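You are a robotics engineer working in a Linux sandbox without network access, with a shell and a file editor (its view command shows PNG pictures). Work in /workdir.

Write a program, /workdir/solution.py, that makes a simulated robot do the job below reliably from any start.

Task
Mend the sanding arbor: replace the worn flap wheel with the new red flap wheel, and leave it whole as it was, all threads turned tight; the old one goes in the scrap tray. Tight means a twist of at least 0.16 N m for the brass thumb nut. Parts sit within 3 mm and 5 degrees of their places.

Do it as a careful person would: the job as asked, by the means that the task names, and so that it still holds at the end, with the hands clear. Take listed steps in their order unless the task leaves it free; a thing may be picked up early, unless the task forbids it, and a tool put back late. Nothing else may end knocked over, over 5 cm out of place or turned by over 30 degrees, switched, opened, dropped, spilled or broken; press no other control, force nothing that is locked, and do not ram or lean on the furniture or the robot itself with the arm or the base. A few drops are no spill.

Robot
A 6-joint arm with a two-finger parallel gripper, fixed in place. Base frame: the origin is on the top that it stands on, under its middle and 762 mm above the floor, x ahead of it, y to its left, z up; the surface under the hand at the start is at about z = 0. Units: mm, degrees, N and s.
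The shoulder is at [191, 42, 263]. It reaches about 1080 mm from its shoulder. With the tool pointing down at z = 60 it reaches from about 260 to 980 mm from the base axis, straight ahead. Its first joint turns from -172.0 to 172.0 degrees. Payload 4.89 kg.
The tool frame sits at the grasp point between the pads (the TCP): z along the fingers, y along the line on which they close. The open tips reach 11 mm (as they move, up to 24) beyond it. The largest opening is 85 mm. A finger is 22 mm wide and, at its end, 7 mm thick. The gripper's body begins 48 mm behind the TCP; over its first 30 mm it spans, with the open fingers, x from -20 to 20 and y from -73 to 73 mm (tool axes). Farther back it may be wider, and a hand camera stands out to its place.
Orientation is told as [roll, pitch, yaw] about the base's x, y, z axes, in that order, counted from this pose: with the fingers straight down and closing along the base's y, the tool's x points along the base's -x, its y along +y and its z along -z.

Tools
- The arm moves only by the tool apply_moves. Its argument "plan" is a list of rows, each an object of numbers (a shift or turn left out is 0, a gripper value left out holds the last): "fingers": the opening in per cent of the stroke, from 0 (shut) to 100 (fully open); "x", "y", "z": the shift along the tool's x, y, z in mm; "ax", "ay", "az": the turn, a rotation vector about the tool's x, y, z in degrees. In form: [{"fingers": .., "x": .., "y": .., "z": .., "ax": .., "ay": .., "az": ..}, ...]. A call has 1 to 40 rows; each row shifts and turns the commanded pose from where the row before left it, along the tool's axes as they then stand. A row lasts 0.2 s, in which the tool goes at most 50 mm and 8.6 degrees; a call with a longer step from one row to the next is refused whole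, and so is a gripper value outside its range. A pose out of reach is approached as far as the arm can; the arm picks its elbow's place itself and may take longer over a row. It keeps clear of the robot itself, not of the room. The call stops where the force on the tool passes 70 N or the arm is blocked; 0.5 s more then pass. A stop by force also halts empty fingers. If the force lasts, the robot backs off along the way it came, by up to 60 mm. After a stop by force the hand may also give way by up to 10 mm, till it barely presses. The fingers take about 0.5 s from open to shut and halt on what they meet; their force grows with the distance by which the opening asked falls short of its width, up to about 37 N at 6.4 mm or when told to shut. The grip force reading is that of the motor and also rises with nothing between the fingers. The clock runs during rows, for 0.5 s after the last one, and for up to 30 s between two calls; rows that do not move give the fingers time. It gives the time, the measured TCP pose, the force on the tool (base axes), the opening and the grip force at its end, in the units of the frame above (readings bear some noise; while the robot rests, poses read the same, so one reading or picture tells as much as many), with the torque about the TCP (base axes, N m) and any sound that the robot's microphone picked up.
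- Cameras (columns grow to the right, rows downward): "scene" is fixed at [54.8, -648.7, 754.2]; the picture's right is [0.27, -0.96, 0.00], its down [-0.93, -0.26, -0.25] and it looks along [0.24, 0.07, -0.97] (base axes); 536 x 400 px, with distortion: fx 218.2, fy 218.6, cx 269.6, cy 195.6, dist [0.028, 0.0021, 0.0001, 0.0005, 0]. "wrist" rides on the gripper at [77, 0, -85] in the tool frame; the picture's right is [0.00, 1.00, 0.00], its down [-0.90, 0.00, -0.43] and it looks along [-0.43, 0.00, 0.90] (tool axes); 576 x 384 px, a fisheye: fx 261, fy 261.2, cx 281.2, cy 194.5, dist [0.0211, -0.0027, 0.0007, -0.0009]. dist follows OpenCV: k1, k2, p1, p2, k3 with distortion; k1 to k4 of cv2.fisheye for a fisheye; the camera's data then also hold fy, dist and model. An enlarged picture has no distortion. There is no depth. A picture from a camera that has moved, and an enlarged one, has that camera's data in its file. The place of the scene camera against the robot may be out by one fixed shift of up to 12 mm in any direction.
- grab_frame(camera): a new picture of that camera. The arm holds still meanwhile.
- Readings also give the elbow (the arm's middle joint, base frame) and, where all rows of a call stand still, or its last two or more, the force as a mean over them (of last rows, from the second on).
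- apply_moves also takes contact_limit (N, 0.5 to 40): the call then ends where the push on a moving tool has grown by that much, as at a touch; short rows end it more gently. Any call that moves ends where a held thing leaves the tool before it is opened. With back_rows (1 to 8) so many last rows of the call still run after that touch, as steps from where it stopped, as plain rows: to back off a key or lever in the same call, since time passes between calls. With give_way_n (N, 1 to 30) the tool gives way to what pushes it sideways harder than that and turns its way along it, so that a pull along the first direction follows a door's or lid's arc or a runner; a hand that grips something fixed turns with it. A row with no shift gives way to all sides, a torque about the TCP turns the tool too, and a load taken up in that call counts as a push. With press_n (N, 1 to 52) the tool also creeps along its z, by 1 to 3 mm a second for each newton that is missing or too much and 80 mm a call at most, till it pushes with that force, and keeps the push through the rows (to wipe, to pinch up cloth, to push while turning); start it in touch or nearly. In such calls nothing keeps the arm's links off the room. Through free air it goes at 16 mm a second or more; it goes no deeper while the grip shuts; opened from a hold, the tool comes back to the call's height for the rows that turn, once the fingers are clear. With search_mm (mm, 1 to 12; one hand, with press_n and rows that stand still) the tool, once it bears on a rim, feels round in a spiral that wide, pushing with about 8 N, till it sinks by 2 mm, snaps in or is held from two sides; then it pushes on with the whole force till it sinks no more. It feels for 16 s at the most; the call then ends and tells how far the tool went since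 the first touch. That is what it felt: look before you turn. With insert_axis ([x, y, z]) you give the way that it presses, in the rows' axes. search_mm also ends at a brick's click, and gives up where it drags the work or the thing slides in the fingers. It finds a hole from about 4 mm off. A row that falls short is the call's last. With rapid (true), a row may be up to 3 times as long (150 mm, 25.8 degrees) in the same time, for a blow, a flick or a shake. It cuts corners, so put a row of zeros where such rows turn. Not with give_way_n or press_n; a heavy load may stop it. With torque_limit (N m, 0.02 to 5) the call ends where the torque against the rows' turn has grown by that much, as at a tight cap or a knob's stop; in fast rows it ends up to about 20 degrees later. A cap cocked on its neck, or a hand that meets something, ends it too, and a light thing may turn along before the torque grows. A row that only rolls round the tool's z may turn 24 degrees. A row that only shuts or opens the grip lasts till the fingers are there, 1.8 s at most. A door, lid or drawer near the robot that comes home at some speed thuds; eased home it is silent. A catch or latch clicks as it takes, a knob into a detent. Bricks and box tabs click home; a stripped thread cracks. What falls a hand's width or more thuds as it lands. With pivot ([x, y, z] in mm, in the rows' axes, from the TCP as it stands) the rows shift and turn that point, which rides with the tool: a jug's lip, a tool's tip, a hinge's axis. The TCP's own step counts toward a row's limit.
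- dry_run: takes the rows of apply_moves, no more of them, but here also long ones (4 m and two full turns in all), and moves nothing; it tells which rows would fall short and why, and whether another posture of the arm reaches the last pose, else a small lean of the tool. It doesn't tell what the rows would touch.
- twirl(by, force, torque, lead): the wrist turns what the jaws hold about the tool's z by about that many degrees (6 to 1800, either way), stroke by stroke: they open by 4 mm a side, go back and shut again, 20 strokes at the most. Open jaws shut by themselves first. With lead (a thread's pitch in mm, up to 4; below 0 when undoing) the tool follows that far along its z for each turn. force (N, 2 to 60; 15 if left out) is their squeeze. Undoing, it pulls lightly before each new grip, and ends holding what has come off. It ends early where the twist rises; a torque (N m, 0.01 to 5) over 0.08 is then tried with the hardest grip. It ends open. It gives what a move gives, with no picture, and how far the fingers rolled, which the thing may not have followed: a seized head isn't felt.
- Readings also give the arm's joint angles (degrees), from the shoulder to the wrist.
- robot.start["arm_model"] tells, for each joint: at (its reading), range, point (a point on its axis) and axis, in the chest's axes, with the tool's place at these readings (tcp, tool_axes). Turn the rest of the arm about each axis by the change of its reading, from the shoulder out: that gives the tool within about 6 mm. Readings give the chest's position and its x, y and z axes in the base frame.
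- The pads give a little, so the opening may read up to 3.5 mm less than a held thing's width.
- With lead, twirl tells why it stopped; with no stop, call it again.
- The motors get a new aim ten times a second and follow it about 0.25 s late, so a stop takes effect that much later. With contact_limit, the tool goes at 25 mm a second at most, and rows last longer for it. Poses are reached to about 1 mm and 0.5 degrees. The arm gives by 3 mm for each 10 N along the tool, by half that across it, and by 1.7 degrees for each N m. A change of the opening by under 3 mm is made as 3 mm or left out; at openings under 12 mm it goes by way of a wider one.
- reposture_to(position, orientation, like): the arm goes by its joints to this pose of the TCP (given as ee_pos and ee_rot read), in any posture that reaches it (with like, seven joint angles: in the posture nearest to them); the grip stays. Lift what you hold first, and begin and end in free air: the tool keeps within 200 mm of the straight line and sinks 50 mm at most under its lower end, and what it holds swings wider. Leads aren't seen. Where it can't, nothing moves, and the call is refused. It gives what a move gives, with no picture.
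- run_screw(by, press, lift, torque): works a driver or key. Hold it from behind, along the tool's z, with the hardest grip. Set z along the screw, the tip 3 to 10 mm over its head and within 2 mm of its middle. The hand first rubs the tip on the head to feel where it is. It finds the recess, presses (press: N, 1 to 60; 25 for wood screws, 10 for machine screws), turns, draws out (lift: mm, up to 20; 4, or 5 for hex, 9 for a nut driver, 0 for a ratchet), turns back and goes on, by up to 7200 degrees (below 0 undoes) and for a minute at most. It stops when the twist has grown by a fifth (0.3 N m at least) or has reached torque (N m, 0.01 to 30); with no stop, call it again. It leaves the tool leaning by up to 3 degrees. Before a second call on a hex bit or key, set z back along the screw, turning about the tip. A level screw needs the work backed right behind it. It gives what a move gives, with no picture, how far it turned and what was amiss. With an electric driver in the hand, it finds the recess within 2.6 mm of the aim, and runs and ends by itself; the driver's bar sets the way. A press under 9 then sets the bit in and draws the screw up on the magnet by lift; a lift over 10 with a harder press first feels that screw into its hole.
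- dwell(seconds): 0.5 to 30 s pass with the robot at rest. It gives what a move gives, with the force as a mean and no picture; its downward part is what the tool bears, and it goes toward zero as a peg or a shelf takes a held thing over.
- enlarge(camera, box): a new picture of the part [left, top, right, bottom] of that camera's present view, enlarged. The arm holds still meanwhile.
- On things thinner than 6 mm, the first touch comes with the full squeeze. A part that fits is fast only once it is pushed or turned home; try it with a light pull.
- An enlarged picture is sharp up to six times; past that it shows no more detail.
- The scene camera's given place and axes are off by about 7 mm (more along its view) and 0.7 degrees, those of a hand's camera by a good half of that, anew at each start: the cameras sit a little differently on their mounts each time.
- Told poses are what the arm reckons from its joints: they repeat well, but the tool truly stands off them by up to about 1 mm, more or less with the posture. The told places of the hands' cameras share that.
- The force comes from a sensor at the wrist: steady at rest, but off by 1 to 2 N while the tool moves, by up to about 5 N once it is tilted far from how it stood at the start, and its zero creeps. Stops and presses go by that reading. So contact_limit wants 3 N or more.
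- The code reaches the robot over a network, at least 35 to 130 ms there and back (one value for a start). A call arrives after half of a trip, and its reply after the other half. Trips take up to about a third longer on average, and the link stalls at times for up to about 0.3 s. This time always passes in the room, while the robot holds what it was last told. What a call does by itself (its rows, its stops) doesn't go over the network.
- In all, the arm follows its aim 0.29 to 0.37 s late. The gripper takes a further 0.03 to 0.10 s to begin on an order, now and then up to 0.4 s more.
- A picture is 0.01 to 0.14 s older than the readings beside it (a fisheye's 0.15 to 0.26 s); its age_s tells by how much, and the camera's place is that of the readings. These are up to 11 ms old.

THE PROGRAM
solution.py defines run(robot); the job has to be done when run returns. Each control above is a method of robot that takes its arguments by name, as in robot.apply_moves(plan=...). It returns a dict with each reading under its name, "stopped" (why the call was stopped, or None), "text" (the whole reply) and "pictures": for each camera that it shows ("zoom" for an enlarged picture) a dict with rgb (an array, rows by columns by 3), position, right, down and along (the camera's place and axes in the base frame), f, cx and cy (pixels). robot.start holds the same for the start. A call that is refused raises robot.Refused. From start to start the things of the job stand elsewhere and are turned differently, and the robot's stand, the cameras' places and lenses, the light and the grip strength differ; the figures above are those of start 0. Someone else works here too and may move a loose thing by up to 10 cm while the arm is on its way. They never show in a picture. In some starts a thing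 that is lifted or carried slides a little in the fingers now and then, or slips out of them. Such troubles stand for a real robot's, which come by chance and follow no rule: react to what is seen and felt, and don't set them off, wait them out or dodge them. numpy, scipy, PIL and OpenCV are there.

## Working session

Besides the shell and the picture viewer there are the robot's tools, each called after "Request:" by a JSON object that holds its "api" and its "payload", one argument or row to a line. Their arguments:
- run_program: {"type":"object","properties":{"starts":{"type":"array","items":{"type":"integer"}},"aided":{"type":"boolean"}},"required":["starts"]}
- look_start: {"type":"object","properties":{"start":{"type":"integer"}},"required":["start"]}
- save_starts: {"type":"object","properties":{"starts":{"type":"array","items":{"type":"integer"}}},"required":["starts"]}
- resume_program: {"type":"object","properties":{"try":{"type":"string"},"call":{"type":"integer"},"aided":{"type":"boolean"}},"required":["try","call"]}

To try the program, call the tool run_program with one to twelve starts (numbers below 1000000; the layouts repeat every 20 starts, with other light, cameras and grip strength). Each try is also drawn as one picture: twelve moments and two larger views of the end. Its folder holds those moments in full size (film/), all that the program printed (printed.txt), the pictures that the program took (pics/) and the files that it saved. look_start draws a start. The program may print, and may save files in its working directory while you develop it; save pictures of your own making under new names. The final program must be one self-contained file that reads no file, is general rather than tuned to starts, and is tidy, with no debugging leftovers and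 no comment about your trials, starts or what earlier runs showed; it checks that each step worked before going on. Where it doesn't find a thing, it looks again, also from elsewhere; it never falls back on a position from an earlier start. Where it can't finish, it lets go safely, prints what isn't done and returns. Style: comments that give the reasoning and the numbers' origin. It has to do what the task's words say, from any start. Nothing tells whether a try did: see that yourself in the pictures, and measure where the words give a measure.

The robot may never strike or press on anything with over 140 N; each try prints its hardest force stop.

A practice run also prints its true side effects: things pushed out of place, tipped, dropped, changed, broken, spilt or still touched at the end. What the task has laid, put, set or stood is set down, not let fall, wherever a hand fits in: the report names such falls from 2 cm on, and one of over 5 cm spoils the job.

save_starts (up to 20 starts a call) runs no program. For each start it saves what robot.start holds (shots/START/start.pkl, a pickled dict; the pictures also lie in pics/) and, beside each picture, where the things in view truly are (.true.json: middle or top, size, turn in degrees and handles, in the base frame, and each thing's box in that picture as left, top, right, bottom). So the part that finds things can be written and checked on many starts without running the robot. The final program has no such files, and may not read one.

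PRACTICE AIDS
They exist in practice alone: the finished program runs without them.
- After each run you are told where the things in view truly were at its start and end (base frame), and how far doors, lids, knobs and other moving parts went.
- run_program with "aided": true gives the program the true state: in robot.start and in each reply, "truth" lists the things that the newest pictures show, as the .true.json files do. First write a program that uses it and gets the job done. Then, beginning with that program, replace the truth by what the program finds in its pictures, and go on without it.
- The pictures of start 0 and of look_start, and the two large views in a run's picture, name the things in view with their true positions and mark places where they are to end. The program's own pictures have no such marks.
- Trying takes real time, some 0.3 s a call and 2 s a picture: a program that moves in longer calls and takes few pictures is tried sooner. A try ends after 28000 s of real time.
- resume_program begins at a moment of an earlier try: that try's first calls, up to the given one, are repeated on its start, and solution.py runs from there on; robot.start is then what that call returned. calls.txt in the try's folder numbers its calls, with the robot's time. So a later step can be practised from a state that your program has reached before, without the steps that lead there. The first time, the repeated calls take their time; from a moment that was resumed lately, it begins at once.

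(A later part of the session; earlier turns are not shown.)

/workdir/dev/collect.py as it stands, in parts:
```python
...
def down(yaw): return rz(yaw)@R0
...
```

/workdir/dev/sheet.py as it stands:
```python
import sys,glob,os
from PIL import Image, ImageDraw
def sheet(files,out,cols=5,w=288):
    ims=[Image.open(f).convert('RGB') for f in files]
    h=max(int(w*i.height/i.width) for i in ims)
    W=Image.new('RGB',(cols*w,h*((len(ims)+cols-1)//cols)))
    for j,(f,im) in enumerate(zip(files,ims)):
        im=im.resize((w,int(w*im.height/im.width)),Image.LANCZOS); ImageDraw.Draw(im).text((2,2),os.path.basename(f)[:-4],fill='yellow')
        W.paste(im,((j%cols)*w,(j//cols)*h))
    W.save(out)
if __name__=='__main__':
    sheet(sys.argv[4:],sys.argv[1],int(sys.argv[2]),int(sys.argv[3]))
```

```bash
cd /workdir; for d in runs/011*; do echo $d $(grep -E "LOOK (over|red|carry|drop|end)|stopped" $d/log.txt | sed -E 's/brass [^|]*\|?//; s/blue [^|]*\|?//; s/arbor [^|]*\|?//; s/LOOK //; s/red f //; s/go .*stopped in row [0-9]*: the (.{10}).*/STOP \1/; s/carry//; s/\|//g; s/,//g' | uniq | tr '\n' ';'); done
```

```text
runs/011_start10 over [225 -391 27] -141 0 ; redfar [225 -391 27] -141 0 ; red [225 -391 27] -141 0 ; red low [225 -391 27] -141 0 ; red gripped [225 -391 27] -141 0 ; [226 -392 55] -141 0 ; [226 -391 184] -141 0 ; [146 -671 184] -141 0 ; [266 -670 185] -141 0 ; [146 -671 184] -141 0 ; [226 -391 185] -141 0 ; [225 -391 34] -141 0 ;STOP force on t; end [225 -391 27] -141 0 ;
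runs/011_start11 over [267 -392 27] -53 0 ; redfar [267 -392 27] -53 0 ; red [267 -392 27] -53 0 ; red low [267 -392 27] -53 0 ; red gripped [267 -392 27] -53 0 ; [266 -391 54] -53 0 ; [267 -393 184] -53 0 ; [244 -670 185] -53 0 ; [365 -670 185] -53 0 ; [244 -670 184] -53 0 ; [268 -393 184] -53 0 ; [267 -392 34] -53 0 ;STOP force on t; end [267 -392 27] -53 0 ;
runs/011_start12 over [3 -732 27] 8 0 ; redfar [3 -732 27] 8 0 ; red [3 -732 27] 8 0 ; red low [3 -732 27] 8 0 ; red gripped [3 -732 27] 8 0 ; [3 -732 52] 8 0 ; [2 -732 184] 8 0 ; [95 -720 183] 8 0 ; [215 -720 183] 8 0 ; [94 -720 183] 0 0 ; [3 -732 183] 0 0 ; [3 -731 33] 0 0 ;STOP force on t; end [3 -732 27] 0 0 ;
runs/011_start13 over [315 -338 27] 157 0 ; redfar [315 -338 27] 157 0 ; red [315 -338 27] 157 0 ; red low [315 -338 27] 157 0 ; red gripped [315 -338 27] 157 0 ; [316 -338 53] 157 0 ; [315 -338 184] 157 0 ; [244 -620 183] 157 0 ; [366 -620 183] 157 0 ; [245 -620 184] 157 0 ; [314 -338 183] 157 0 ; [316 -338 34] 157 0 ;STOP force on t; end [316 -339 27] 157 0 ;
runs/011_start14 over [210 -504 27] -29 0 ; redfar [210 -504 27] -29 0 ; red [210 -504 27] -29 0 ; red low [210 -504 27] -29 0 ; red gripped [210 -504 27] -29 0 ; [209 -504 54] -30 0 ; [209 -504 184] -29 0 ; [95 -670 183] -29 0 ; [215 -669 184] -29 0 ; [94 -670 184] -29 0 ; [210 -504 184] -29 0 ; [209 -504 34] -29 0 ;STOP force on t; end [209 -504 27] -29 0 ;
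runs/011_start16 over [191 -467 27] -156 0 ; redfar [191 -467 27] -156 0 ; red [191 -467 27] -156 0 ;STOP force on t; red low [191 -467 27] -156 0 ;
runs/011_start18 over [84 552 27] -122 0 ; redfar [84 552 27] -122 0 ; red [84 552 27] -122 0 ; red low [84 552 27] -122 0 ; red gripped [84 552 27] -122 0 ; [84 552 53] -122 0 ; [84 552 183] -123 1 ; [265 612 184] -123 0 ; [180 696 184] -122 0 ; [265 613 184] -122 0 ; [85 551 183] -122 0 ; [84 551 33] -122 0 ;STOP force on t; end [84 551 27] -122 0 ;
runs/011_start4 over [316 -450 27] 103 0 ; redfar [316 -450 27] 103 0 ; red [316 -450 27] 103 0 ; red low [316 -450 27] 103 0 ; red gripped [316 -450 27] 103 0 ; [316 -450 53] 103 1 ; [315 -450 184] 102 0 ;STOP held thing; [282 -511 27] 103 0 ; dropped [282 -511 27] 103 0 ;
runs/011_start6 over [207 -554 27] -88 0 ; redfar [207 -554 27] -88 0 ; red [207 -554 27] -88 0 ; red low [207 -554 27] -88 0 ; red gripped [207 -554 27] -88 0 ; [207 -554 53] -88 0 ; [208 -553 184] -88 0 ; [195 -670 183] -88 0 ; [315 -670 184] -84 0 ; [195 -669 184] -84 0 ; [207 -554 183] -85 0 ; [207 -554 33] -84 0 ;STOP force on t; end [208 -554 27] -84 0 ;
runs/011_start7 over [118 -619 27] -179 0 ; redfar [118 -619 27] -179 0 ; red [118 -619 27] -179 0 ; red low [118 -619 27] -179 0 ; red gripped [118 -618 27] -179 0 ; [117 -619 52] -179 0 ; [117 -618 183] -179 0 ; [195 -720 183] -179 0 ; [314 -720 183] -179 0 ; [193 -720 183] -179 0 ; [117 -619 183] -179 0 ; [117 -619 33] -179 0 ;STOP force on t; end [118 -619 27] -179 0 ;
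runs/011_start8 over [301 -408 27] 95 0 ; redfar [301 -408 27] 95 0 ; red [301 -408 27] 95 0 ; red low [301 -408 27] 95 0 ; red gripped [301 -408 27] 95 0 ; [301 -407 53] 95 0 ; [302 -408 184] 98 0 ; [196 -570 183] 99 0 ; [316 -570 184] 98 0 ; [195 -570 184] 98 0 ; [301 -407 183] 99 0 ; [301 -407 34] 98 0 ;STOP force on t; end [301 -408 27] 99 0 ;
runs/011_start9 over [320 -504 27] 106 0 ; redfar [320 -504 27] 106 0 ; red [320 -504 27] 106 0 ; red low [320 -504 27] 106 0 ; red gripped [320 -504 27] 106 0 ; [320 -504 52] 106 1 ; [320 -504 183] 106 0 ; [245 -620 183] 106 0 ; [365 -620 183] 106 0 ; [245 -620 183] 106 0 ; [320 -504 183] 106 0 ; [320 -503 33] 104 0 ;STOP force on t; end [320 -503 27] 104 0 ;
```

```bash
cd /workdir; python3 - <<'EOF'
import pickle,glob,numpy as np
from PIL import Image
fs=sorted(glob.glob('runs/01[01]*/shots.pkl'),key=lambda f:int(f.split('start')[1].split('/')[0]))
W=Image.new('RGB',(4*400,4*267))
for j,f in enumerate(fs):
    s=pickle.load(open(f,'rb'))
    W.paste(Image.fromarray(s[0]['pic']['rgb']).resize((400,267),Image.LANCZOS),((j%4)*400,(j//4)*267))
    p=s[0]; pic=p['pic']
    print(f[5:16],np.round(p['R'].T@(pic['position']-p['p']),1),np.round(p['R'].T@pic['along'],3),pic['f'],pic['cx'],pic['cy'],pic['rgb'].shape,pic['dist'])
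W.save('/tmp/a.png')
EOF
```

```text
010_start1/ [ 77.1  -0.2 -83.3] [-0.431 -0.001  0.902] 261.0 281.2 194.5 (384, 576, 3) [ 0.0211 -0.0027  0.0007 -0.0009]
010_start2/ [ 77.    0.2 -83.3] [-0.428  0.001  0.904] 261.0 281.2 194.5 (384, 576, 3) [ 0.0211 -0.0027  0.0007 -0.0009]
010_start3/ [ 76.5  -0.3 -82.8] [-0.431 -0.001  0.902] 261.0 281.2 194.5 (384, 576, 3) [ 0.0211 -0.0027  0.0007 -0.0009]
011_start4/ [ 76.7   0.2 -83.7] [-0.43   0.     0.903] 261.0 281.2 194.5 (384, 576, 3) [ 0.0211 -0.0027  0.0007 -0.0009]
010_start5/ [ 76.5  -0.  -83. ] [-0.43  -0.     0.903] 261.0 281.2 194.5 (384, 576, 3) [ 0.0211 -0.0027  0.0007 -0.0009]
011_start6/ [ 76.8  -0.2 -83. ] [-0.43   0.     0.903] 261.0 281.2 194.5 (384, 576, 3) [ 0.0211 -0.0027  0.0007 -0.0009]
011_start7/ [ 76.6   0.1 -83.5] [-0.43  -0.002  0.903] 261.0 281.2 194.5 (384, 576, 3) [ 0.0211 -0.0027  0.0007 -0.0009]
011_start8/ [ 76.7  -0.4 -83.3] [-0.431  0.001  0.902] 261.0 281.2 194.5 (384, 576, 3) [ 0.0211 -0.0027  0.0007 -0.0009]
011_start9/ [ 76.7   0.4 -83.5] [-0.429  0.     0.903] 261.0 281.2 194.5 (384, 576, 3) [ 0.0211 -0.0027  0.0007 -0.0009]
011_start10 [ 76.9   0.6 -83.6] [-0.43  -0.001  0.903] 261.0 281.2 194.5 (384, 576, 3) [ 0.0211 -0.0027  0.0007 -0.0009]
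011_start11 [ 77.3  -0.2 -83.2] [-0.43   0.001  0.903] 261.0 281.2 194.5 (384, 576, 3) [ 0.0211 -0.0027  0.0007 -0.0009]
011_start12 [ 76.4  -0.  -83.3] [-0.43   0.001  0.903] 261.0 281.2 194.5 (384, 576, 3) [ 0.0211 -0.0027  0.0007 -0.0009]
011_start13 [ 76.8  -0.1 -83.5] [-0.43   0.     0.903] 261.0 281.2 194.5 (384, 576, 3) [ 0.0211 -0.0027  0.0007 -0.0009]
011_start14 [ 77.3   0.  -83.6] [-0.431 -0.001  0.903] 261.0 281.2 194.5 (384, 576, 3) [ 0.0211 -0.0027  0.0007 -0.0009]
011_start16 [ 76.5   0.4 -83.2] [-0.43  -0.001  0.903] 261.0 281.2 194.5 (384, 576, 3) [ 0.0211 -0.0027  0.0007 -0.0009]
011_start18 [ 76.9  -0.3 -83.1] [-0.431  0.001  0.902] 261.0 281.2 194.5 (384, 576, 3) [ 0.0211 -0.0027  0.0007 -0.0009]
```

View /tmp/a.png

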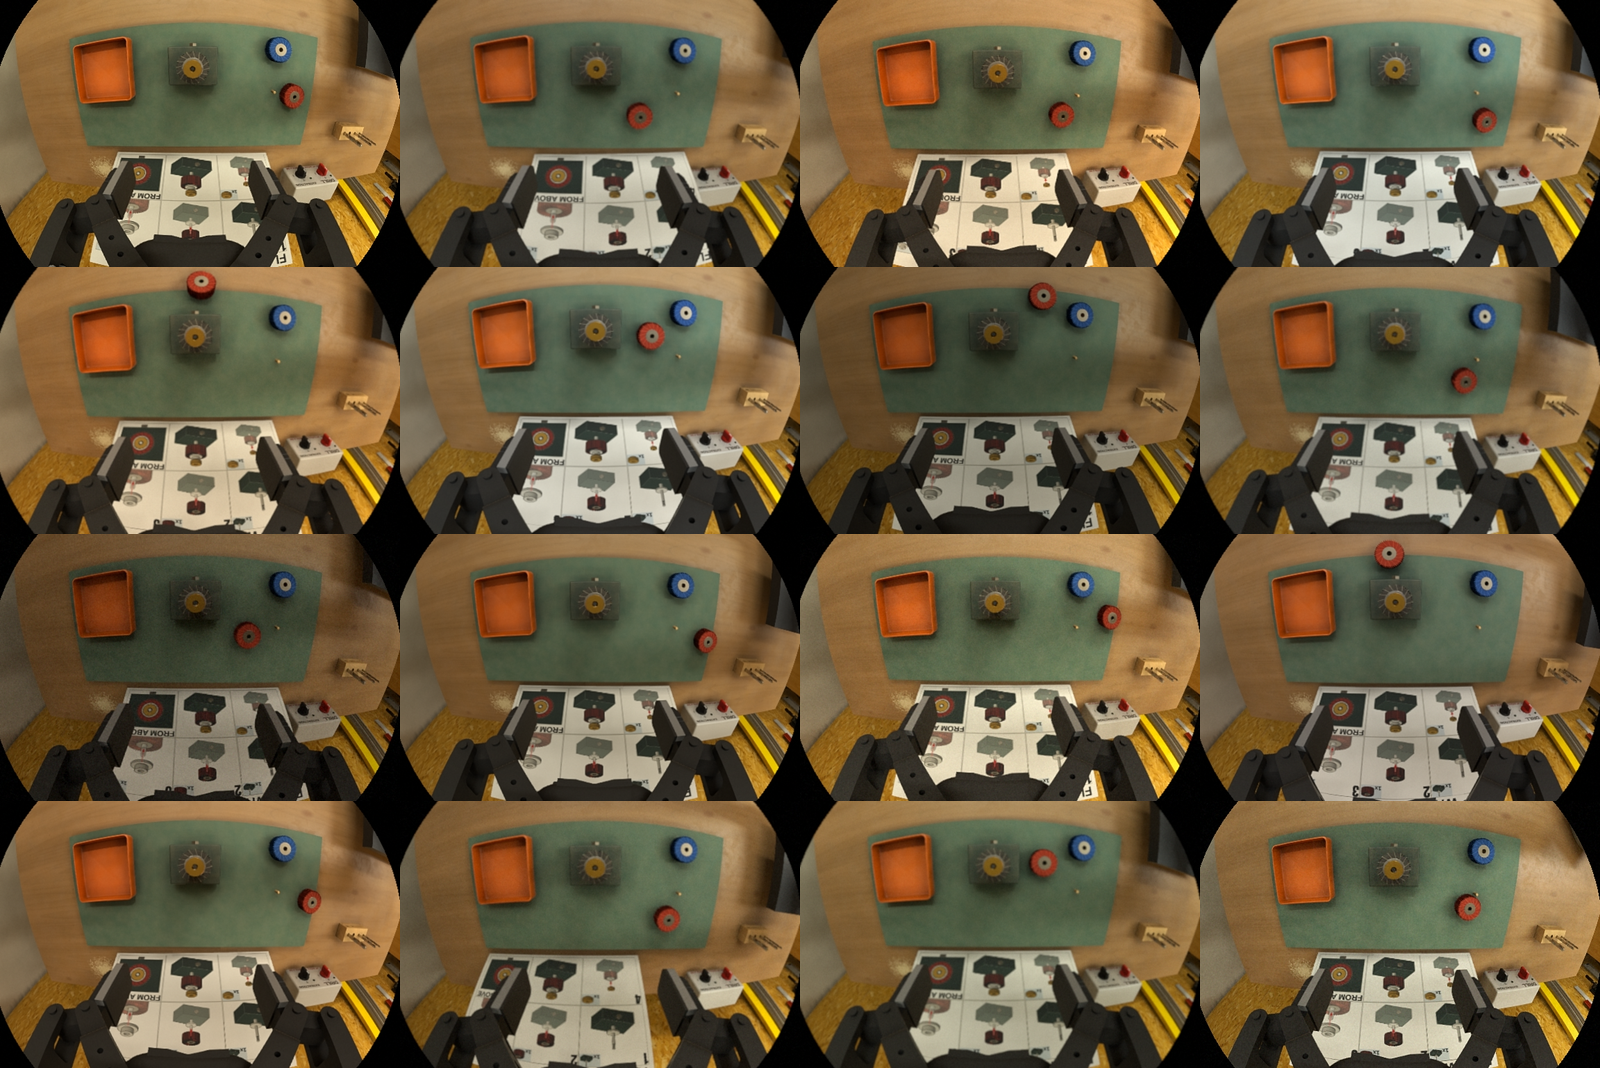

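```bash
cd /workdir; python3 - <<'EOF'
import pickle,glob,numpy as np
from PIL import Image
for f in ['runs/011_start9/shots.pkl','runs/011_start14/shots.pkl']:
    s=pickle.load(open(f,'rb'))
    print([list(map(float,np.round(p['R'].T@(p['pic']['position']-p['p']),1))) for p in s[:12]])
W=Image.new('RGB',(5*320,4*320))
for r,f in enumerate(['runs/011_start9/shots.pkl','runs/010_start5/shots.pkl']):
    s=pickle.load(open(f,'rb'))
    for j,k in enumerate([1,2,3,4,5,6,10,11,13,15]):
        W.paste(Image.fromarray(s[k]['pic']['rgb']).resize((320,320),Image.LANCZOS),((j%5)*320,(j//5+2*r)*320))
W.save('/tmp/a.png')
EOF
```

```text
[[76.7, 0.4, -83.5], [77.0, 0.3, -83.7], [76.9, 0.1, -83.6], [77.2, 0.3, -83.7], [77.3, 0.5, -83.7], [77.3, -0.0, -83.4], [76.6, -0.4, -84.0], [76.7, -0.3, -83.5], [76.9, 0.4, -83.7], [76.9, 0.6, -83.7], [76.9, 0.3, -83.7], [76.9, 0.3, -83.7]]
[[77.3, 0.0, -83.6], [77.1, 0.3, -83.8], [77.0, -0.2, -83.6], [76.7, 0.0, -83.6], [77.6, 0.3, -83.8], [76.8, -0.4, -83.5], [76.6, 0.2, -83.6], [76.4, 0.4, -83.6], [77.1, -0.2, -83.5], [77.0, 0.4, -83.5], [77.0, 0.0, -83.5], [77.0, -0.1, -83.7]]
```

View /tmp/a.png

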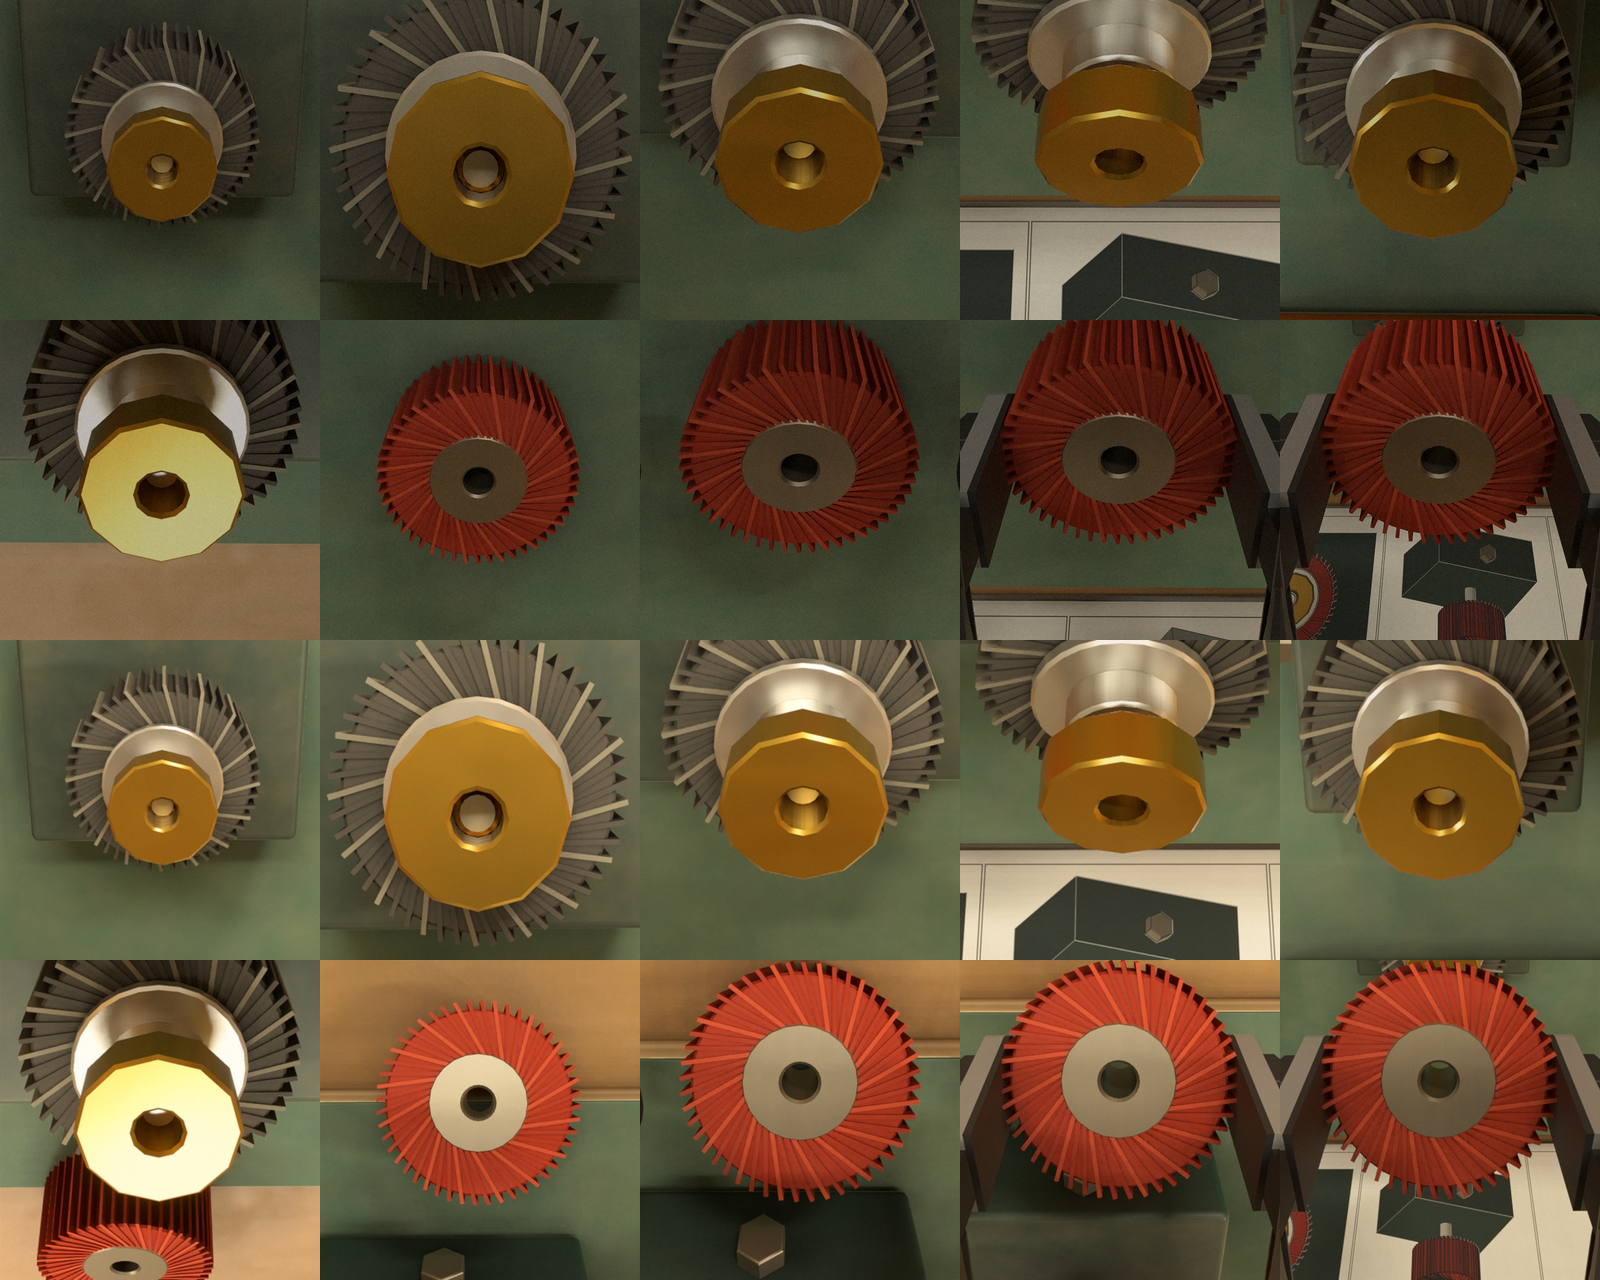

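```bash
cd /workdir; python3 dev/sheet.py /tmp/a.png 3 520 runs/007_start0/pics/{018,041,061,081,113,133}_zoom.png
```

```text
(no output)
```

View /tmp/a.png

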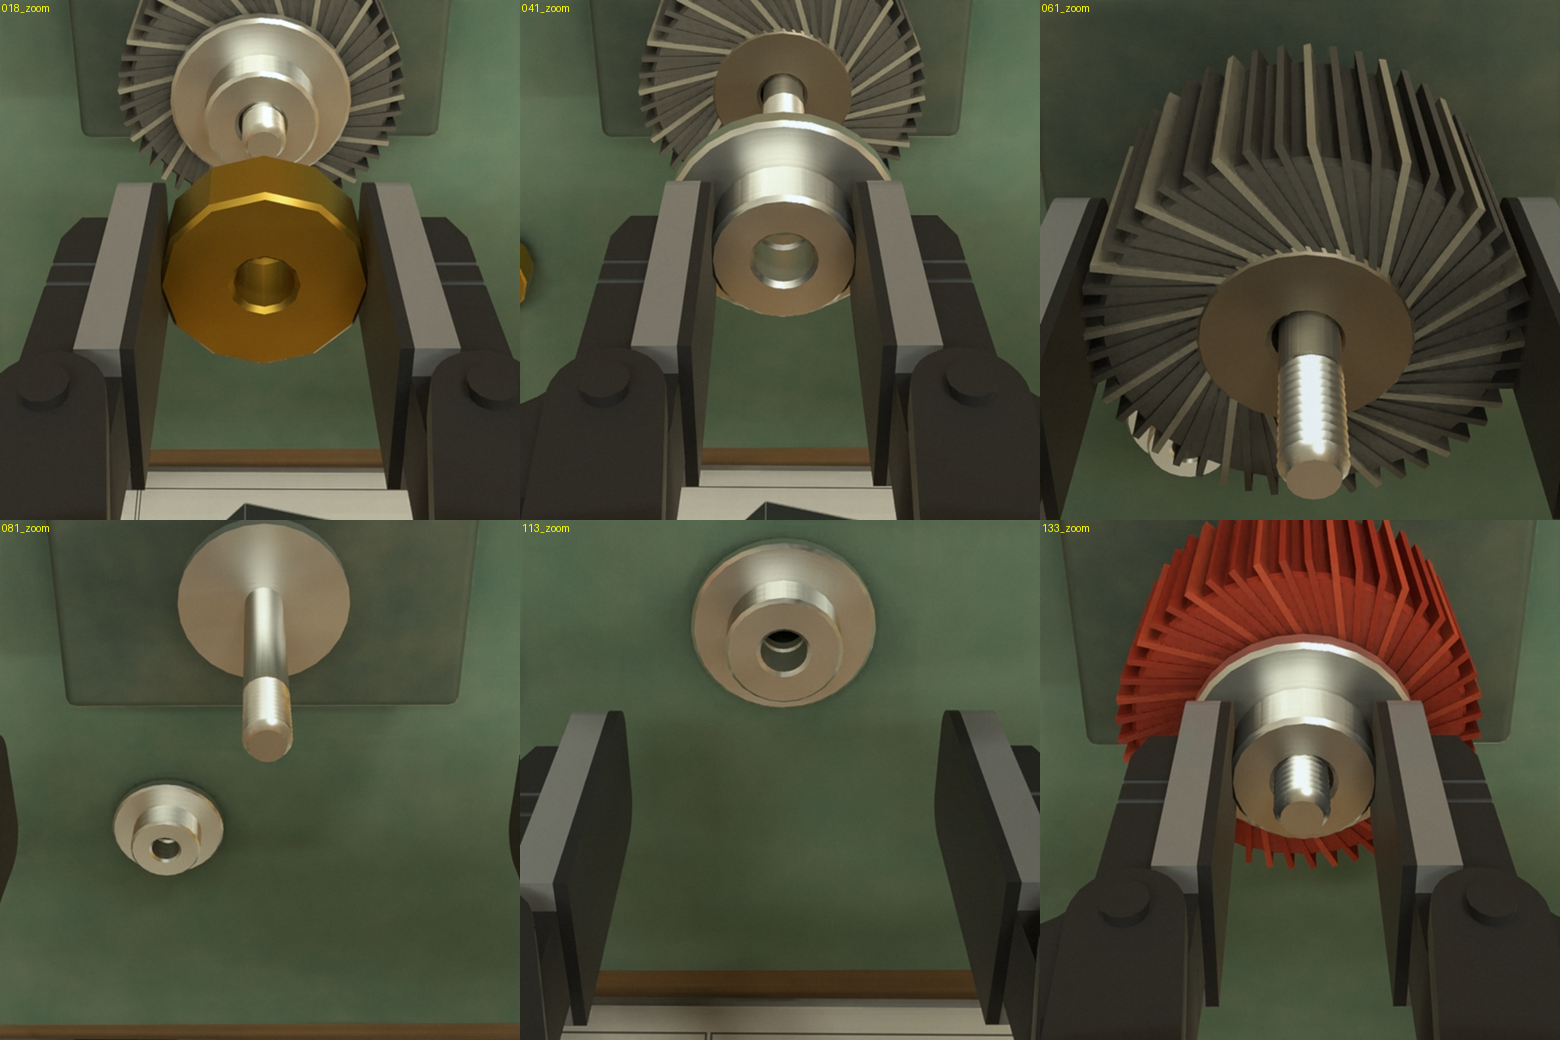

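```bash
cd /workdir; cat > dev/p1_vision.py <<'EOF'
import cv2
import numpy as np
from scipy.ndimage import map_coordinates
from scipy.optimize import least_squares
from scipy.spatial.transform import Rotation

UP = np.array([0.0, 0.0, 1.0])


# ---------------------------------------------------------------- geometry

def unit(v):
    return np.asarray(v, float) / np.linalg.norm(v)


def turn(axis, degrees):
    return Rotation.from_rotvec(unit(axis) * np.radians(degrees)).as_matrix()


def angle(a, b):
    return np.degrees(np.arctan2(np.linalg.norm(np.cross(a, b)), np.dot(a, b)))


def swing(a, b):
    """The shortest rotation that takes direction a to direction b."""
    return Rotation.align_vectors([b], [a])[0].as_matrix()


def wrap(degrees):
    return (degrees + 180) % 360 - 180


def at_height(point, z):
    return np.array([point[0], point[1], z], float)


def gap(a, b):
    """Distance as seen from above."""
    return float(np.hypot(a[0] - b[0], a[1] - b[1]))


def hand_down(yaw):
    """Tool axes (as columns) with the fingers straight down."""
    return turn(UP, yaw) @ np.diag([-1.0, 1.0, -1.0])


def yaw_of(axes):
    return np.degrees(np.arctan2(-axes[0, 1], axes[1, 1]))


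def tip_reach(opening):
    """How far the finger tips stand beyond the TCP: they swing on 57 mm links, from 11 mm (open) to 24."""
    return np.sqrt(56.8 ** 2 - (opening / 2 - 5.3) ** 2) - 32.3


class Pose:
    """Where a round part is: the middle of its lower face, and the direction from there to its upper face."""

    def __init__(self, foot, axis=UP, score=0.0):
        self.foot, self.axis, self.score = np.array(foot, float), unit(axis), score

    def at(self, height):
        return self.foot + height * self.axis

    @property
    def tilt(self):
        return angle(self.axis, UP)


# ---------------------------------------------------------------- pictures

class View:
    """A picture with its camera. mount corrects the told camera: a shift (mm) and a turn (degrees) in its own axes."""

    def __init__(self, picture, mount=np.zeros(6), hand=None):
        self.data, self.rgb, self.hand = picture, picture.get("rgb"), hand
        self.focal = np.array([picture["f"], picture.get("fy", picture["f"])])
        self.middle = np.array([picture["cx"], picture["cy"]])
        self.model = picture.get("model")
        self.tensors = {}
        self.remount(mount)

    def remount(self, mount):
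        told = Rotation.from_matrix(np.array([self.data[k] for k in ("right", "down", "along")]).T).as_matrix()
        self.eye = np.asarray(self.data["position"]) + told @ mount[:3]
        self.axes = told @ Rotation.from_rotvec(mount[3:], degrees=True).as_matrix()

    def project(self, points):
        v = (np.asarray(points, float) - self.eye) @ self.axes
        k = self.data.get("dist")
        if self.model == "fisheye":
            r = np.hypot(v[..., 0], v[..., 1]) + 1e-9
            t = np.arctan2(r, v[..., 2])
            flat = v[..., :2] * (t * np.polyval([k[3], k[2], k[1], k[0], 1], np.minimum(t, 1.4) ** 2) / r)[..., None]
        else:
            flat = v[..., :2] / np.maximum(v[..., 2:], 1e-3)
            if self.model == "radial":
                flat = flat * np.polyval([k[4], k[1], k[0], 1], np.minimum((flat ** 2).sum(-1), 4))[..., None]
        return flat * self.focal + self.middle

    def ray(self, pixel):
        flat = (np.asarray(pixel, float) - self.middle) / self.focal
        if self.model:
            undistort = cv2.fisheye.undistortPoints if self.model == "fisheye" else cv2.undistortPoints
            flat = undistort(flat.reshape(1, 1, 2), np.eye(3), np.asarray(self.data["dist"], float)).ravel()
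        return self.axes @ unit([flat[0], flat[1], 1])

    def on_level(self, pixel, z):
        ray = self.ray(pixel)
        return self.eye + ray * (z - self.eye[2]) / ray[2]

    def px_per_mm(self, point):
        return self.focal[0] / np.linalg.norm(point - self.eye)

    def shows(self, pixels, margin=2):
        height, width = self.rgb.shape[:2]
        return ((pixels > margin) & (pixels < np.array([width, height]) - 1 - margin)).all(-1)

    def behind_fingers(self, points):
        """Which points the hand's own fingers (22 mm wide, 7 thick at the end, then thicker) hide."""
        if self.hand is None:
            return np.zeros(len(points), bool)
        tcp, axes, opening = self.hand
        eye, local = (self.eye - tcp) @ axes, (points - tcp) @ axes
        hidden = np.zeros(len(points), bool)
        for x in np.linspace(-11.5, 11.5, 7):
            share = (x - eye[0]) / np.minimum(local[:, 0] - eye[0], -1e-6)
            _, y, z = (eye + share[:, None] * (local - eye)).T
            back, side = tip_reach(opening) + 1 - z, np.abs(y) - opening / 2
            hidden |= (share < 1) & (back > 0) & (side > -0.7) & (side < 8 + 0.7 * back)
        return hidden

    def tensor(self, blur):
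        """The colour structure tensor (xx, xy, yy): edges of any colour or polarity, as bare metal needs.

        The square root evens out dark and bright; the unit is the picture's median gradient, that is its grain.
        """
        blur = max(0.8, round(blur * 2) / 2)
        if blur not in self.tensors:
            image = cv2.GaussianBlur(np.sqrt(self.rgb.astype(np.float32) + 4), (0, 0), blur)
            gx, gy = (cv2.Sobel(image, cv2.CV_32F, *order) for order in ((1, 0), (0, 1)))
            field = np.stack([(gx * gx).sum(2), (gx * gy).sum(2), (gy * gy).sum(2)])
            self.tensors[blur] = field / (np.percentile(field[0] + field[2], 30) + 0.05 / blur)
        return self.tensors[blur]


class Shape:
    """A turned part: stacked cylinders (radius, from, to) and the circles (radius, height) that show as edges."""

    def __init__(self, solids, rims):
        self.solids, self.rims = solids, rims
        self.radius = max(r for r, _, _ in solids)
        self.height = max(top for _, _, top in solids)

    def outline(self, pose, view):
        """Points and tangents of the edges that the view can show, in the part's own axes."""
        frame = swing(UP, pose.axis)
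        eye = (view.eye - pose.foot) @ frame
        points, tangents = [], []
        for r, z in self.rims:
            a = np.linspace(0, 2 * np.pi, int(24 + 3 * min(r, 16)), endpoint=False)
            points.append(np.c_[r * np.cos(a), r * np.sin(a), np.full(len(a), z)])
            tangents.append(np.c_[-np.sin(a), np.cos(a), 0 * a])
        for r, low, high in self.solids:
            reach = np.hypot(eye[0], eye[1])
            if reach > r + 15 and high - low > 5:
                z = np.arange(low + 1.5, high - 1, 1.5)
                for a in np.arctan2(eye[1], eye[0]) + np.array([-1, 1]) * np.arccos(r / reach):
                    points.append(np.c_[np.full(len(z), r * np.cos(a)), np.full(len(z), r * np.sin(a)), z])
                    tangents.append(np.tile(UP, (len(z), 1)))
        points, tangents = np.vstack(points), np.vstack(tangents)
        toward = (eye - points) / np.linalg.norm(eye - points, axis=1)[:, None]
        path = points[:, None] + toward[:, None] * np.geomspace(0.4, 70, 36)[:, None]
        radial, z = np.hypot(path[..., 0], path[..., 1]), path[..., 2]
        seen = np.ones(len(points), bool)
        for r, low, high in self.solids:
            seen &= ~((radial < r - 0.5) & (z > low + 0.3) & (z < high - 0.4)).any(1)
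        world = pose.foot + points @ frame.T
        seen &= ~view.behind_fingers(world)
        return points[seen], tangents[seen]


def drawn(view, pose, points, tangents):
    """Pixels and unit normals of a part's edge points."""
    frame = swing(UP, pose.axis)
    pixels = view.project(pose.foot + points @ frame.T)
    along = view.project(pose.foot + (points + 0.1 * tangents) @ frame.T) - pixels
    along /= np.linalg.norm(along, axis=1)[:, None] + 1e-9
    return pixels, along[:, ::-1] * [1, -1]


def slide(shape, view, pose, reach, blur_mm=0.5):
    """Shift the outline over the picture by up to reach mm to where most edges run along it.

    Returns the pixel that the part's middle goes to, and the agreement there (0 to 1).
    """
    middle = pose.at(shape.height / 2)
    scale = view.px_per_mm(middle)
    xx, xy, yy = view.tensor(blur_mm * scale)
    step = max(1, int(blur_mm * scale * 0.8))
    field = ((xx - yy + 2j * xy) / (xx + yy + 40))[::step, ::step]
    pixels, normals = drawn(view, pose, *shape.outline(pose, view))
    near = view.shows(pixels, -reach * scale)
    if near.sum() < 20:
        return view.project(middle), 0.0
    n = int(reach * scale / step) + 1
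    field = np.pad(field, 2 * n + 2)
    votes = np.zeros((2 * n + 1, 2 * n + 1))
    for (u, v), (nx, ny) in zip(np.rint(pixels[near] / step).astype(int) + n + 2, normals[near]):
        votes += (field[v:v + 2 * n + 1, u:u + 2 * n + 1] * complex(nx, -ny) ** 2).real
    v, u = np.unravel_index(votes.argmax(), votes.shape)
    return view.project(middle) + step * np.array([u - n, v - n]), votes.max() / len(pixels)


def snap(view, pixels, normals, scale, spread):
    """For each outline point: the offset (px) along its normal to the likeliest edge, and that edge's weight."""
    offsets = np.linspace(-2.5, 2.5, 31) * spread * scale
    path = pixels[:, None] + normals[:, None] * offsets[:, None]
    xx, xy, yy = (map_coordinates(part, [path[..., 1], path[..., 0]], order=1, mode="nearest")
                  for part in view.tensor(0.3 * spread * scale))
    nx, ny = normals[:, :1], normals[:, 1:]
    across = nx * nx * xx + 2 * nx * ny * xy + ny * ny * yy
    left, here, right = (np.sqrt(np.maximum(across[:, i:29 + i], 0)) for i in range(3))
    clear = np.clip((2 * across - xx - yy) / (xx + yy + 40), 0, 1)[:, 1:-1]
    merit = clear * ((here >= left) & (here > right)) * np.exp(-0.5 * (offsets[1:-1] / (spread * scale)) ** 2)
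    rows, best = np.arange(len(pixels)), (merit * here ** 0.3).argmax(1)
    left, here, right = left[rows, best], here[rows, best], right[rows, best]
    between = np.clip(0.5 * (right - left) / np.maximum(2 * here - left - right, 1e-6), -0.5, 0.5)
    return offsets[best + 1] + between * (offsets[1] - offsets[0]), merit[rows, best] * view.shows(pixels)


def refine(shape, views, pose, belief=None, spreads=(1.2, 0.8, 0.5, 0.3, 0.3)):
    """Pull a pose onto the edges in the views, with a search band (mm) that narrows.

    belief(pose) gives further residuals, each in units of its standard deviation. The score of the result is
    the share of the outline that has an edge on it.
    """
    for spread in spreads:
        frame, middle = swing(UP, pose.axis), pose.at(shape.height / 2)
        terms = []
        for view in views:
            points, tangents = shape.outline(pose, view)
            pixels, normals = drawn(view, pose, points, tangents)
            scale = view.px_per_mm(middle)
            offsets, weights = snap(view, pixels, normals, scale, max(spread, 0.9 / scale))
            terms.append((view, points, pixels + normals * offsets[:, None], normals / scale, weights))

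        def moved(x):
            tipped = Rotation.from_rotvec(frame[:, :2] @ x[3:], degrees=True).as_matrix() @ frame
            return Pose(middle + x[:3] - tipped[:, 2] * shape.height / 2, tipped[:, 2]), tipped

        def residuals(x):
            trial, tipped = moved(x)
            # Neighbouring edge points err together, so each counts as if good to 1 mm only.
            parts = [np.sqrt(w) * ((view.project(trial.foot + p @ tipped.T) - goal) * n).sum(1)
                     for view, p, goal, n, w in terms]
            return np.concatenate(parts + [0.02 * x] + ([belief(trial)] if belief else []))

        x, base = np.zeros(5), residuals(np.zeros(5))
        slopes = np.array([(residuals(x + 0.01 * e) - base) / 0.01 for e in np.eye(5)]).T
        pose = moved(np.linalg.lstsq(slopes, -base, rcond=None)[0])[0]
    weights = np.concatenate([term[4] for term in terms])
    pose.score = float(weights.sum() / max(len(weights), 40))
    return pose


def standing(z=None, firm=0.3):
    """The belief that a part stands upright, on a face at height z if that is given."""
    return lambda pose: np.r_[pose.axis[:2] / np.radians(firm), [] if z is None else (pose.foot[2] - z) / firm]


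def find_upright(shape, view, guess, reach, belief):
    """Fit a part that is within reach mm of the guess and about as high."""
    pose = Pose(guess.foot, guess.axis)
    for limit, blur in ((reach, 0.8), (3, 0.4)):
        pixel, _ = slide(shape, view, pose, limit, blur)
        middle = pose.at(shape.height / 2)
        pose = Pose(pose.foot + view.on_level(pixel, middle[2]) - middle, pose.axis)
    return refine(shape, [view], pose, belief)
EOF
cat > dev/t_geom.py <<'EOF'
import sys,pickle,glob; sys.path.insert(0,'dev')
from p1_vision import *
NUT=Shape([(14.66,0,15)],[(14.66,14.4),(14.06,15),(14.66,0.6),(4.7,15),(4.15,14.4)])
def overlay(shape,view,pose,im=None,col=(0,255,255)):
    im=view.rgb.copy() if im is None else im
    px,_=drawn(view,pose,*shape.outline(pose,view))
    for u,v in px: cv2.circle(im,(int(u*16),int(v*16)),14,col,-1,cv2.LINE_AA,4)
    return im
def calibrate(pics,guess,use_tcp=False):
    seen=[]
    for v in pics:
        p=find_upright(NUT,v,guess,14,standing())
        p=refine(NUT,[v],p,standing())
        seen.append((v,p,(p.at(12)-v.eye)@v.axes))
    def res(x):
        out=[x[:3]/4,x[3:6]/0.4]
        for v,p,loc in seen:
            v.remount(x[:6]); m=(x[6:]-v.eye)@v.axes; r=unit(loc); d=m-loc; al=d@r
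            out+= [(d-al*r)/0.15,[al/(np.linalg.norm(loc)**2/150**2*1.5)]]
        return np.concatenate(out)
    s=least_squares(res,np.r_[np.zeros(6),guess.at(12)],loss='soft_l1')
    return s.x,res(s.x)[6:].reshape(-1,4),seen
if __name__=='__main__':
    np.set_printoptions(precision=2,suppress=True,linewidth=200)
    cal={}
    for f in sorted(glob.glob('runs/01[01]*/shots.pkl')):
        S=pickle.load(open(f,'rb')); c=[t for t in S[0]['truth'] if 'nut' in t['name']][0]['centre']
        V=[View(s['pic'],hand=(s['p'],s['R'],s['w'])) for s in S if s['tag']=='cal']
        x,r,seen=calibrate(V,Pose([c[0],c[1],118]))
        cal[f]=x
        print(f[9:16],x[:6],x[6:]-[c[0],c[1],130],'lat',np.linalg.norm(r[:,:3],axis=1)*.15,'rng',r[:,3],'sc %.2f'%min(p.score for _,p,_ in seen))
    pickle.dump(cal,open('dev/cal.pkl','wb'))
    for v,_,_ in seen: v.remount(np.zeros(6))
    cv2.imwrite('/tmp/a.png',np.vstack([np.hstack([cv2.resize(overlay(NUT,v,p),(520,520)) for v,p,_ in seen[i:i+3]]) for i in (0,3)])[...,::-1])
EOF
time python3 dev/t_geom.py
```

```text
start1/ [ 1.7   3.34 -2.69  0.49  0.43 -0.27] [-0.3  -0.41 -1.7 ] lat [0.23 0.18 0.19 0.12 0.15 0.26 0.11] rng [-1.18  7.47 -3.47 -3.03 -3.21 -5.16 -1.93] sc 0.47
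start2/ [-1.69 -1.32  0.71 -0.09  0.12 -0.01] [-0.87  0.09 -3.01] lat [0.05 0.02 0.06 0.01 0.08 0.16 0.06] rng [ 0.08  1.4  -0.58 -0.16  0.1  -1.9  -0.44] sc 0.57
start3/ [-2.85 -1.8  -3.52  0.82 -0.07  0.1 ] [ 0.36  0.01 -2.17] lat [0.01 0.14 0.15 0.16 0.05 0.09 0.03] rng [-1.18  8.4  -3.41 -3.08 -3.27 -4.78 -1.74] sc 0.39
start5/ [ 1.05 -1.52  3.51  0.71 -0.25  0.2 ] [ 0.07  0.55 -2.82] lat [0.18 0.03 0.15 0.12 0.07 0.19 0.09] rng [ 0.26  1.47 -0.1   0.57  0.34 -1.65 -0.5 ] sc 0.59
start10 [-0.13 -1.03 -5.25  0.13  0.24 -0.38] [-0.63  0.74 -2.02] lat [0.05 0.05 0.11 0.02 0.22 0.11 0.07] rng [ 0.11  1.14 -0.22  0.19  0.19 -1.69 -0.44] sc 0.60
start11 [ 1.66  0.1  -6.08 -0.18 -0.32  0.2 ] [-0.52  0.07 -2.87] lat [0.09 0.04 0.14 0.38 0.23 0.05 0.07] rng [ 0.13  1.35 -0.42 -0.11  0.09 -1.83 -0.68] sc 0.54
start12 [ 0.57 -3.05  5.8   0.13 -0.25 -0.12] [-0.11 -0.22 -1.75] lat [0.09 0.05 0.13 0.1  0.23 0.2  0.06] rng [ 0.02  1.39 -0.35 -0.25 -0.18 -2.05 -0.64] sc 0.60
start13 [ 2.79  1.57  1.4  -0.28 -0.3  -0.1 ] [ 0.17 -0.08 -1.17] lat [0.12 0.04 0.12 0.05 0.12 0.26 0.09] rng [ 0.05  1.91 -0.76 -0.22 -0.19 -2.   -0.66] sc 0.61
start14 [ 1.15  0.44  8.79  0.41 -0.27 -0.09] [-0.28 -0.28 -1.99] lat [0.09 0.05 0.12 0.12 0.19 0.04 0.08] rng [ 0.05  1.77 -0.61  0.07  0.02 -2.66 -0.73] sc 0.53
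start16 [ 3.05 -0.14  1.72 -0.49 -0.26  0.22] [ 0.04 -0.41 -2.38] lat [0.04 0.04 0.05 0.04 0.03 0.06 0.07] rng [ 0.28  1.77 -0.32 -0.29  0.18 -2.3  -0.63] sc 0.55
start18 [ 2.48 -2.1   0.4   0.09 -0.24 -0.11] [ 0.44 -0.41 -2.6 ] lat [0.05 0.03 0.04 0.04 0.05 0.04 0.07] rng [ 0.03  1.18 -0.53  0.13 -0.21 -1.95 -0.67] sc 0.54
start4/ [ 0.61 -3.04 -1.29 -0.29 -0.15  0.09] [ 0.2   0.24 -1.97] lat [0.01 0.03 0.04 0.04 0.09 0.08 0.02] rng [ 0.08  1.41 -0.66 -0.22 -0.18 -1.91 -0.53] sc 0.60
start6/ [-0.87  2.9   4.78 -0.27 -0.13  0.29] [ 0.1  -0.6  -1.42] lat [0.08 0.05 0.08 0.05 0.06 0.16 0.09] rng [-0.01  2.32 -0.68 -0.16 -0.15 -2.57 -0.6 ] sc 0.59
start7/ [ 1.52  2.41 -4.83 -0.16  0.06  0.34] [ 0.42 -0.   -1.37] lat [0.16 0.04 0.1  0.18 0.11 0.46 0.14] rng [ 0.08  2.03 -0.58 -0.13  0.16 -2.12 -0.65] sc 0.59
start8/ [ 1.67  0.34  0.65 -0.14 -0.1  -0.36] [ 0.23 -0.71 -1.76] lat [0.17 0.05 0.05 0.02 0.22 0.23 0.19] rng [-0.06  1.18 -0.6  -0.2  -0.23 -2.67 -0.71] sc 0.57
start9/ [ 0.1  -2.48  2.39  0.15  0.02  0.15] [-1.29  0.18 -1.82] lat [0.17 0.03 0.02 0.02 0.16 0.25 0.15] rng [ 0.18  1.18 -0.3   0.05  0.01 -2.08 -0.69] sc 0.47
real	0m21.896s
user	0m21.708s
sys	0m0.328s
```

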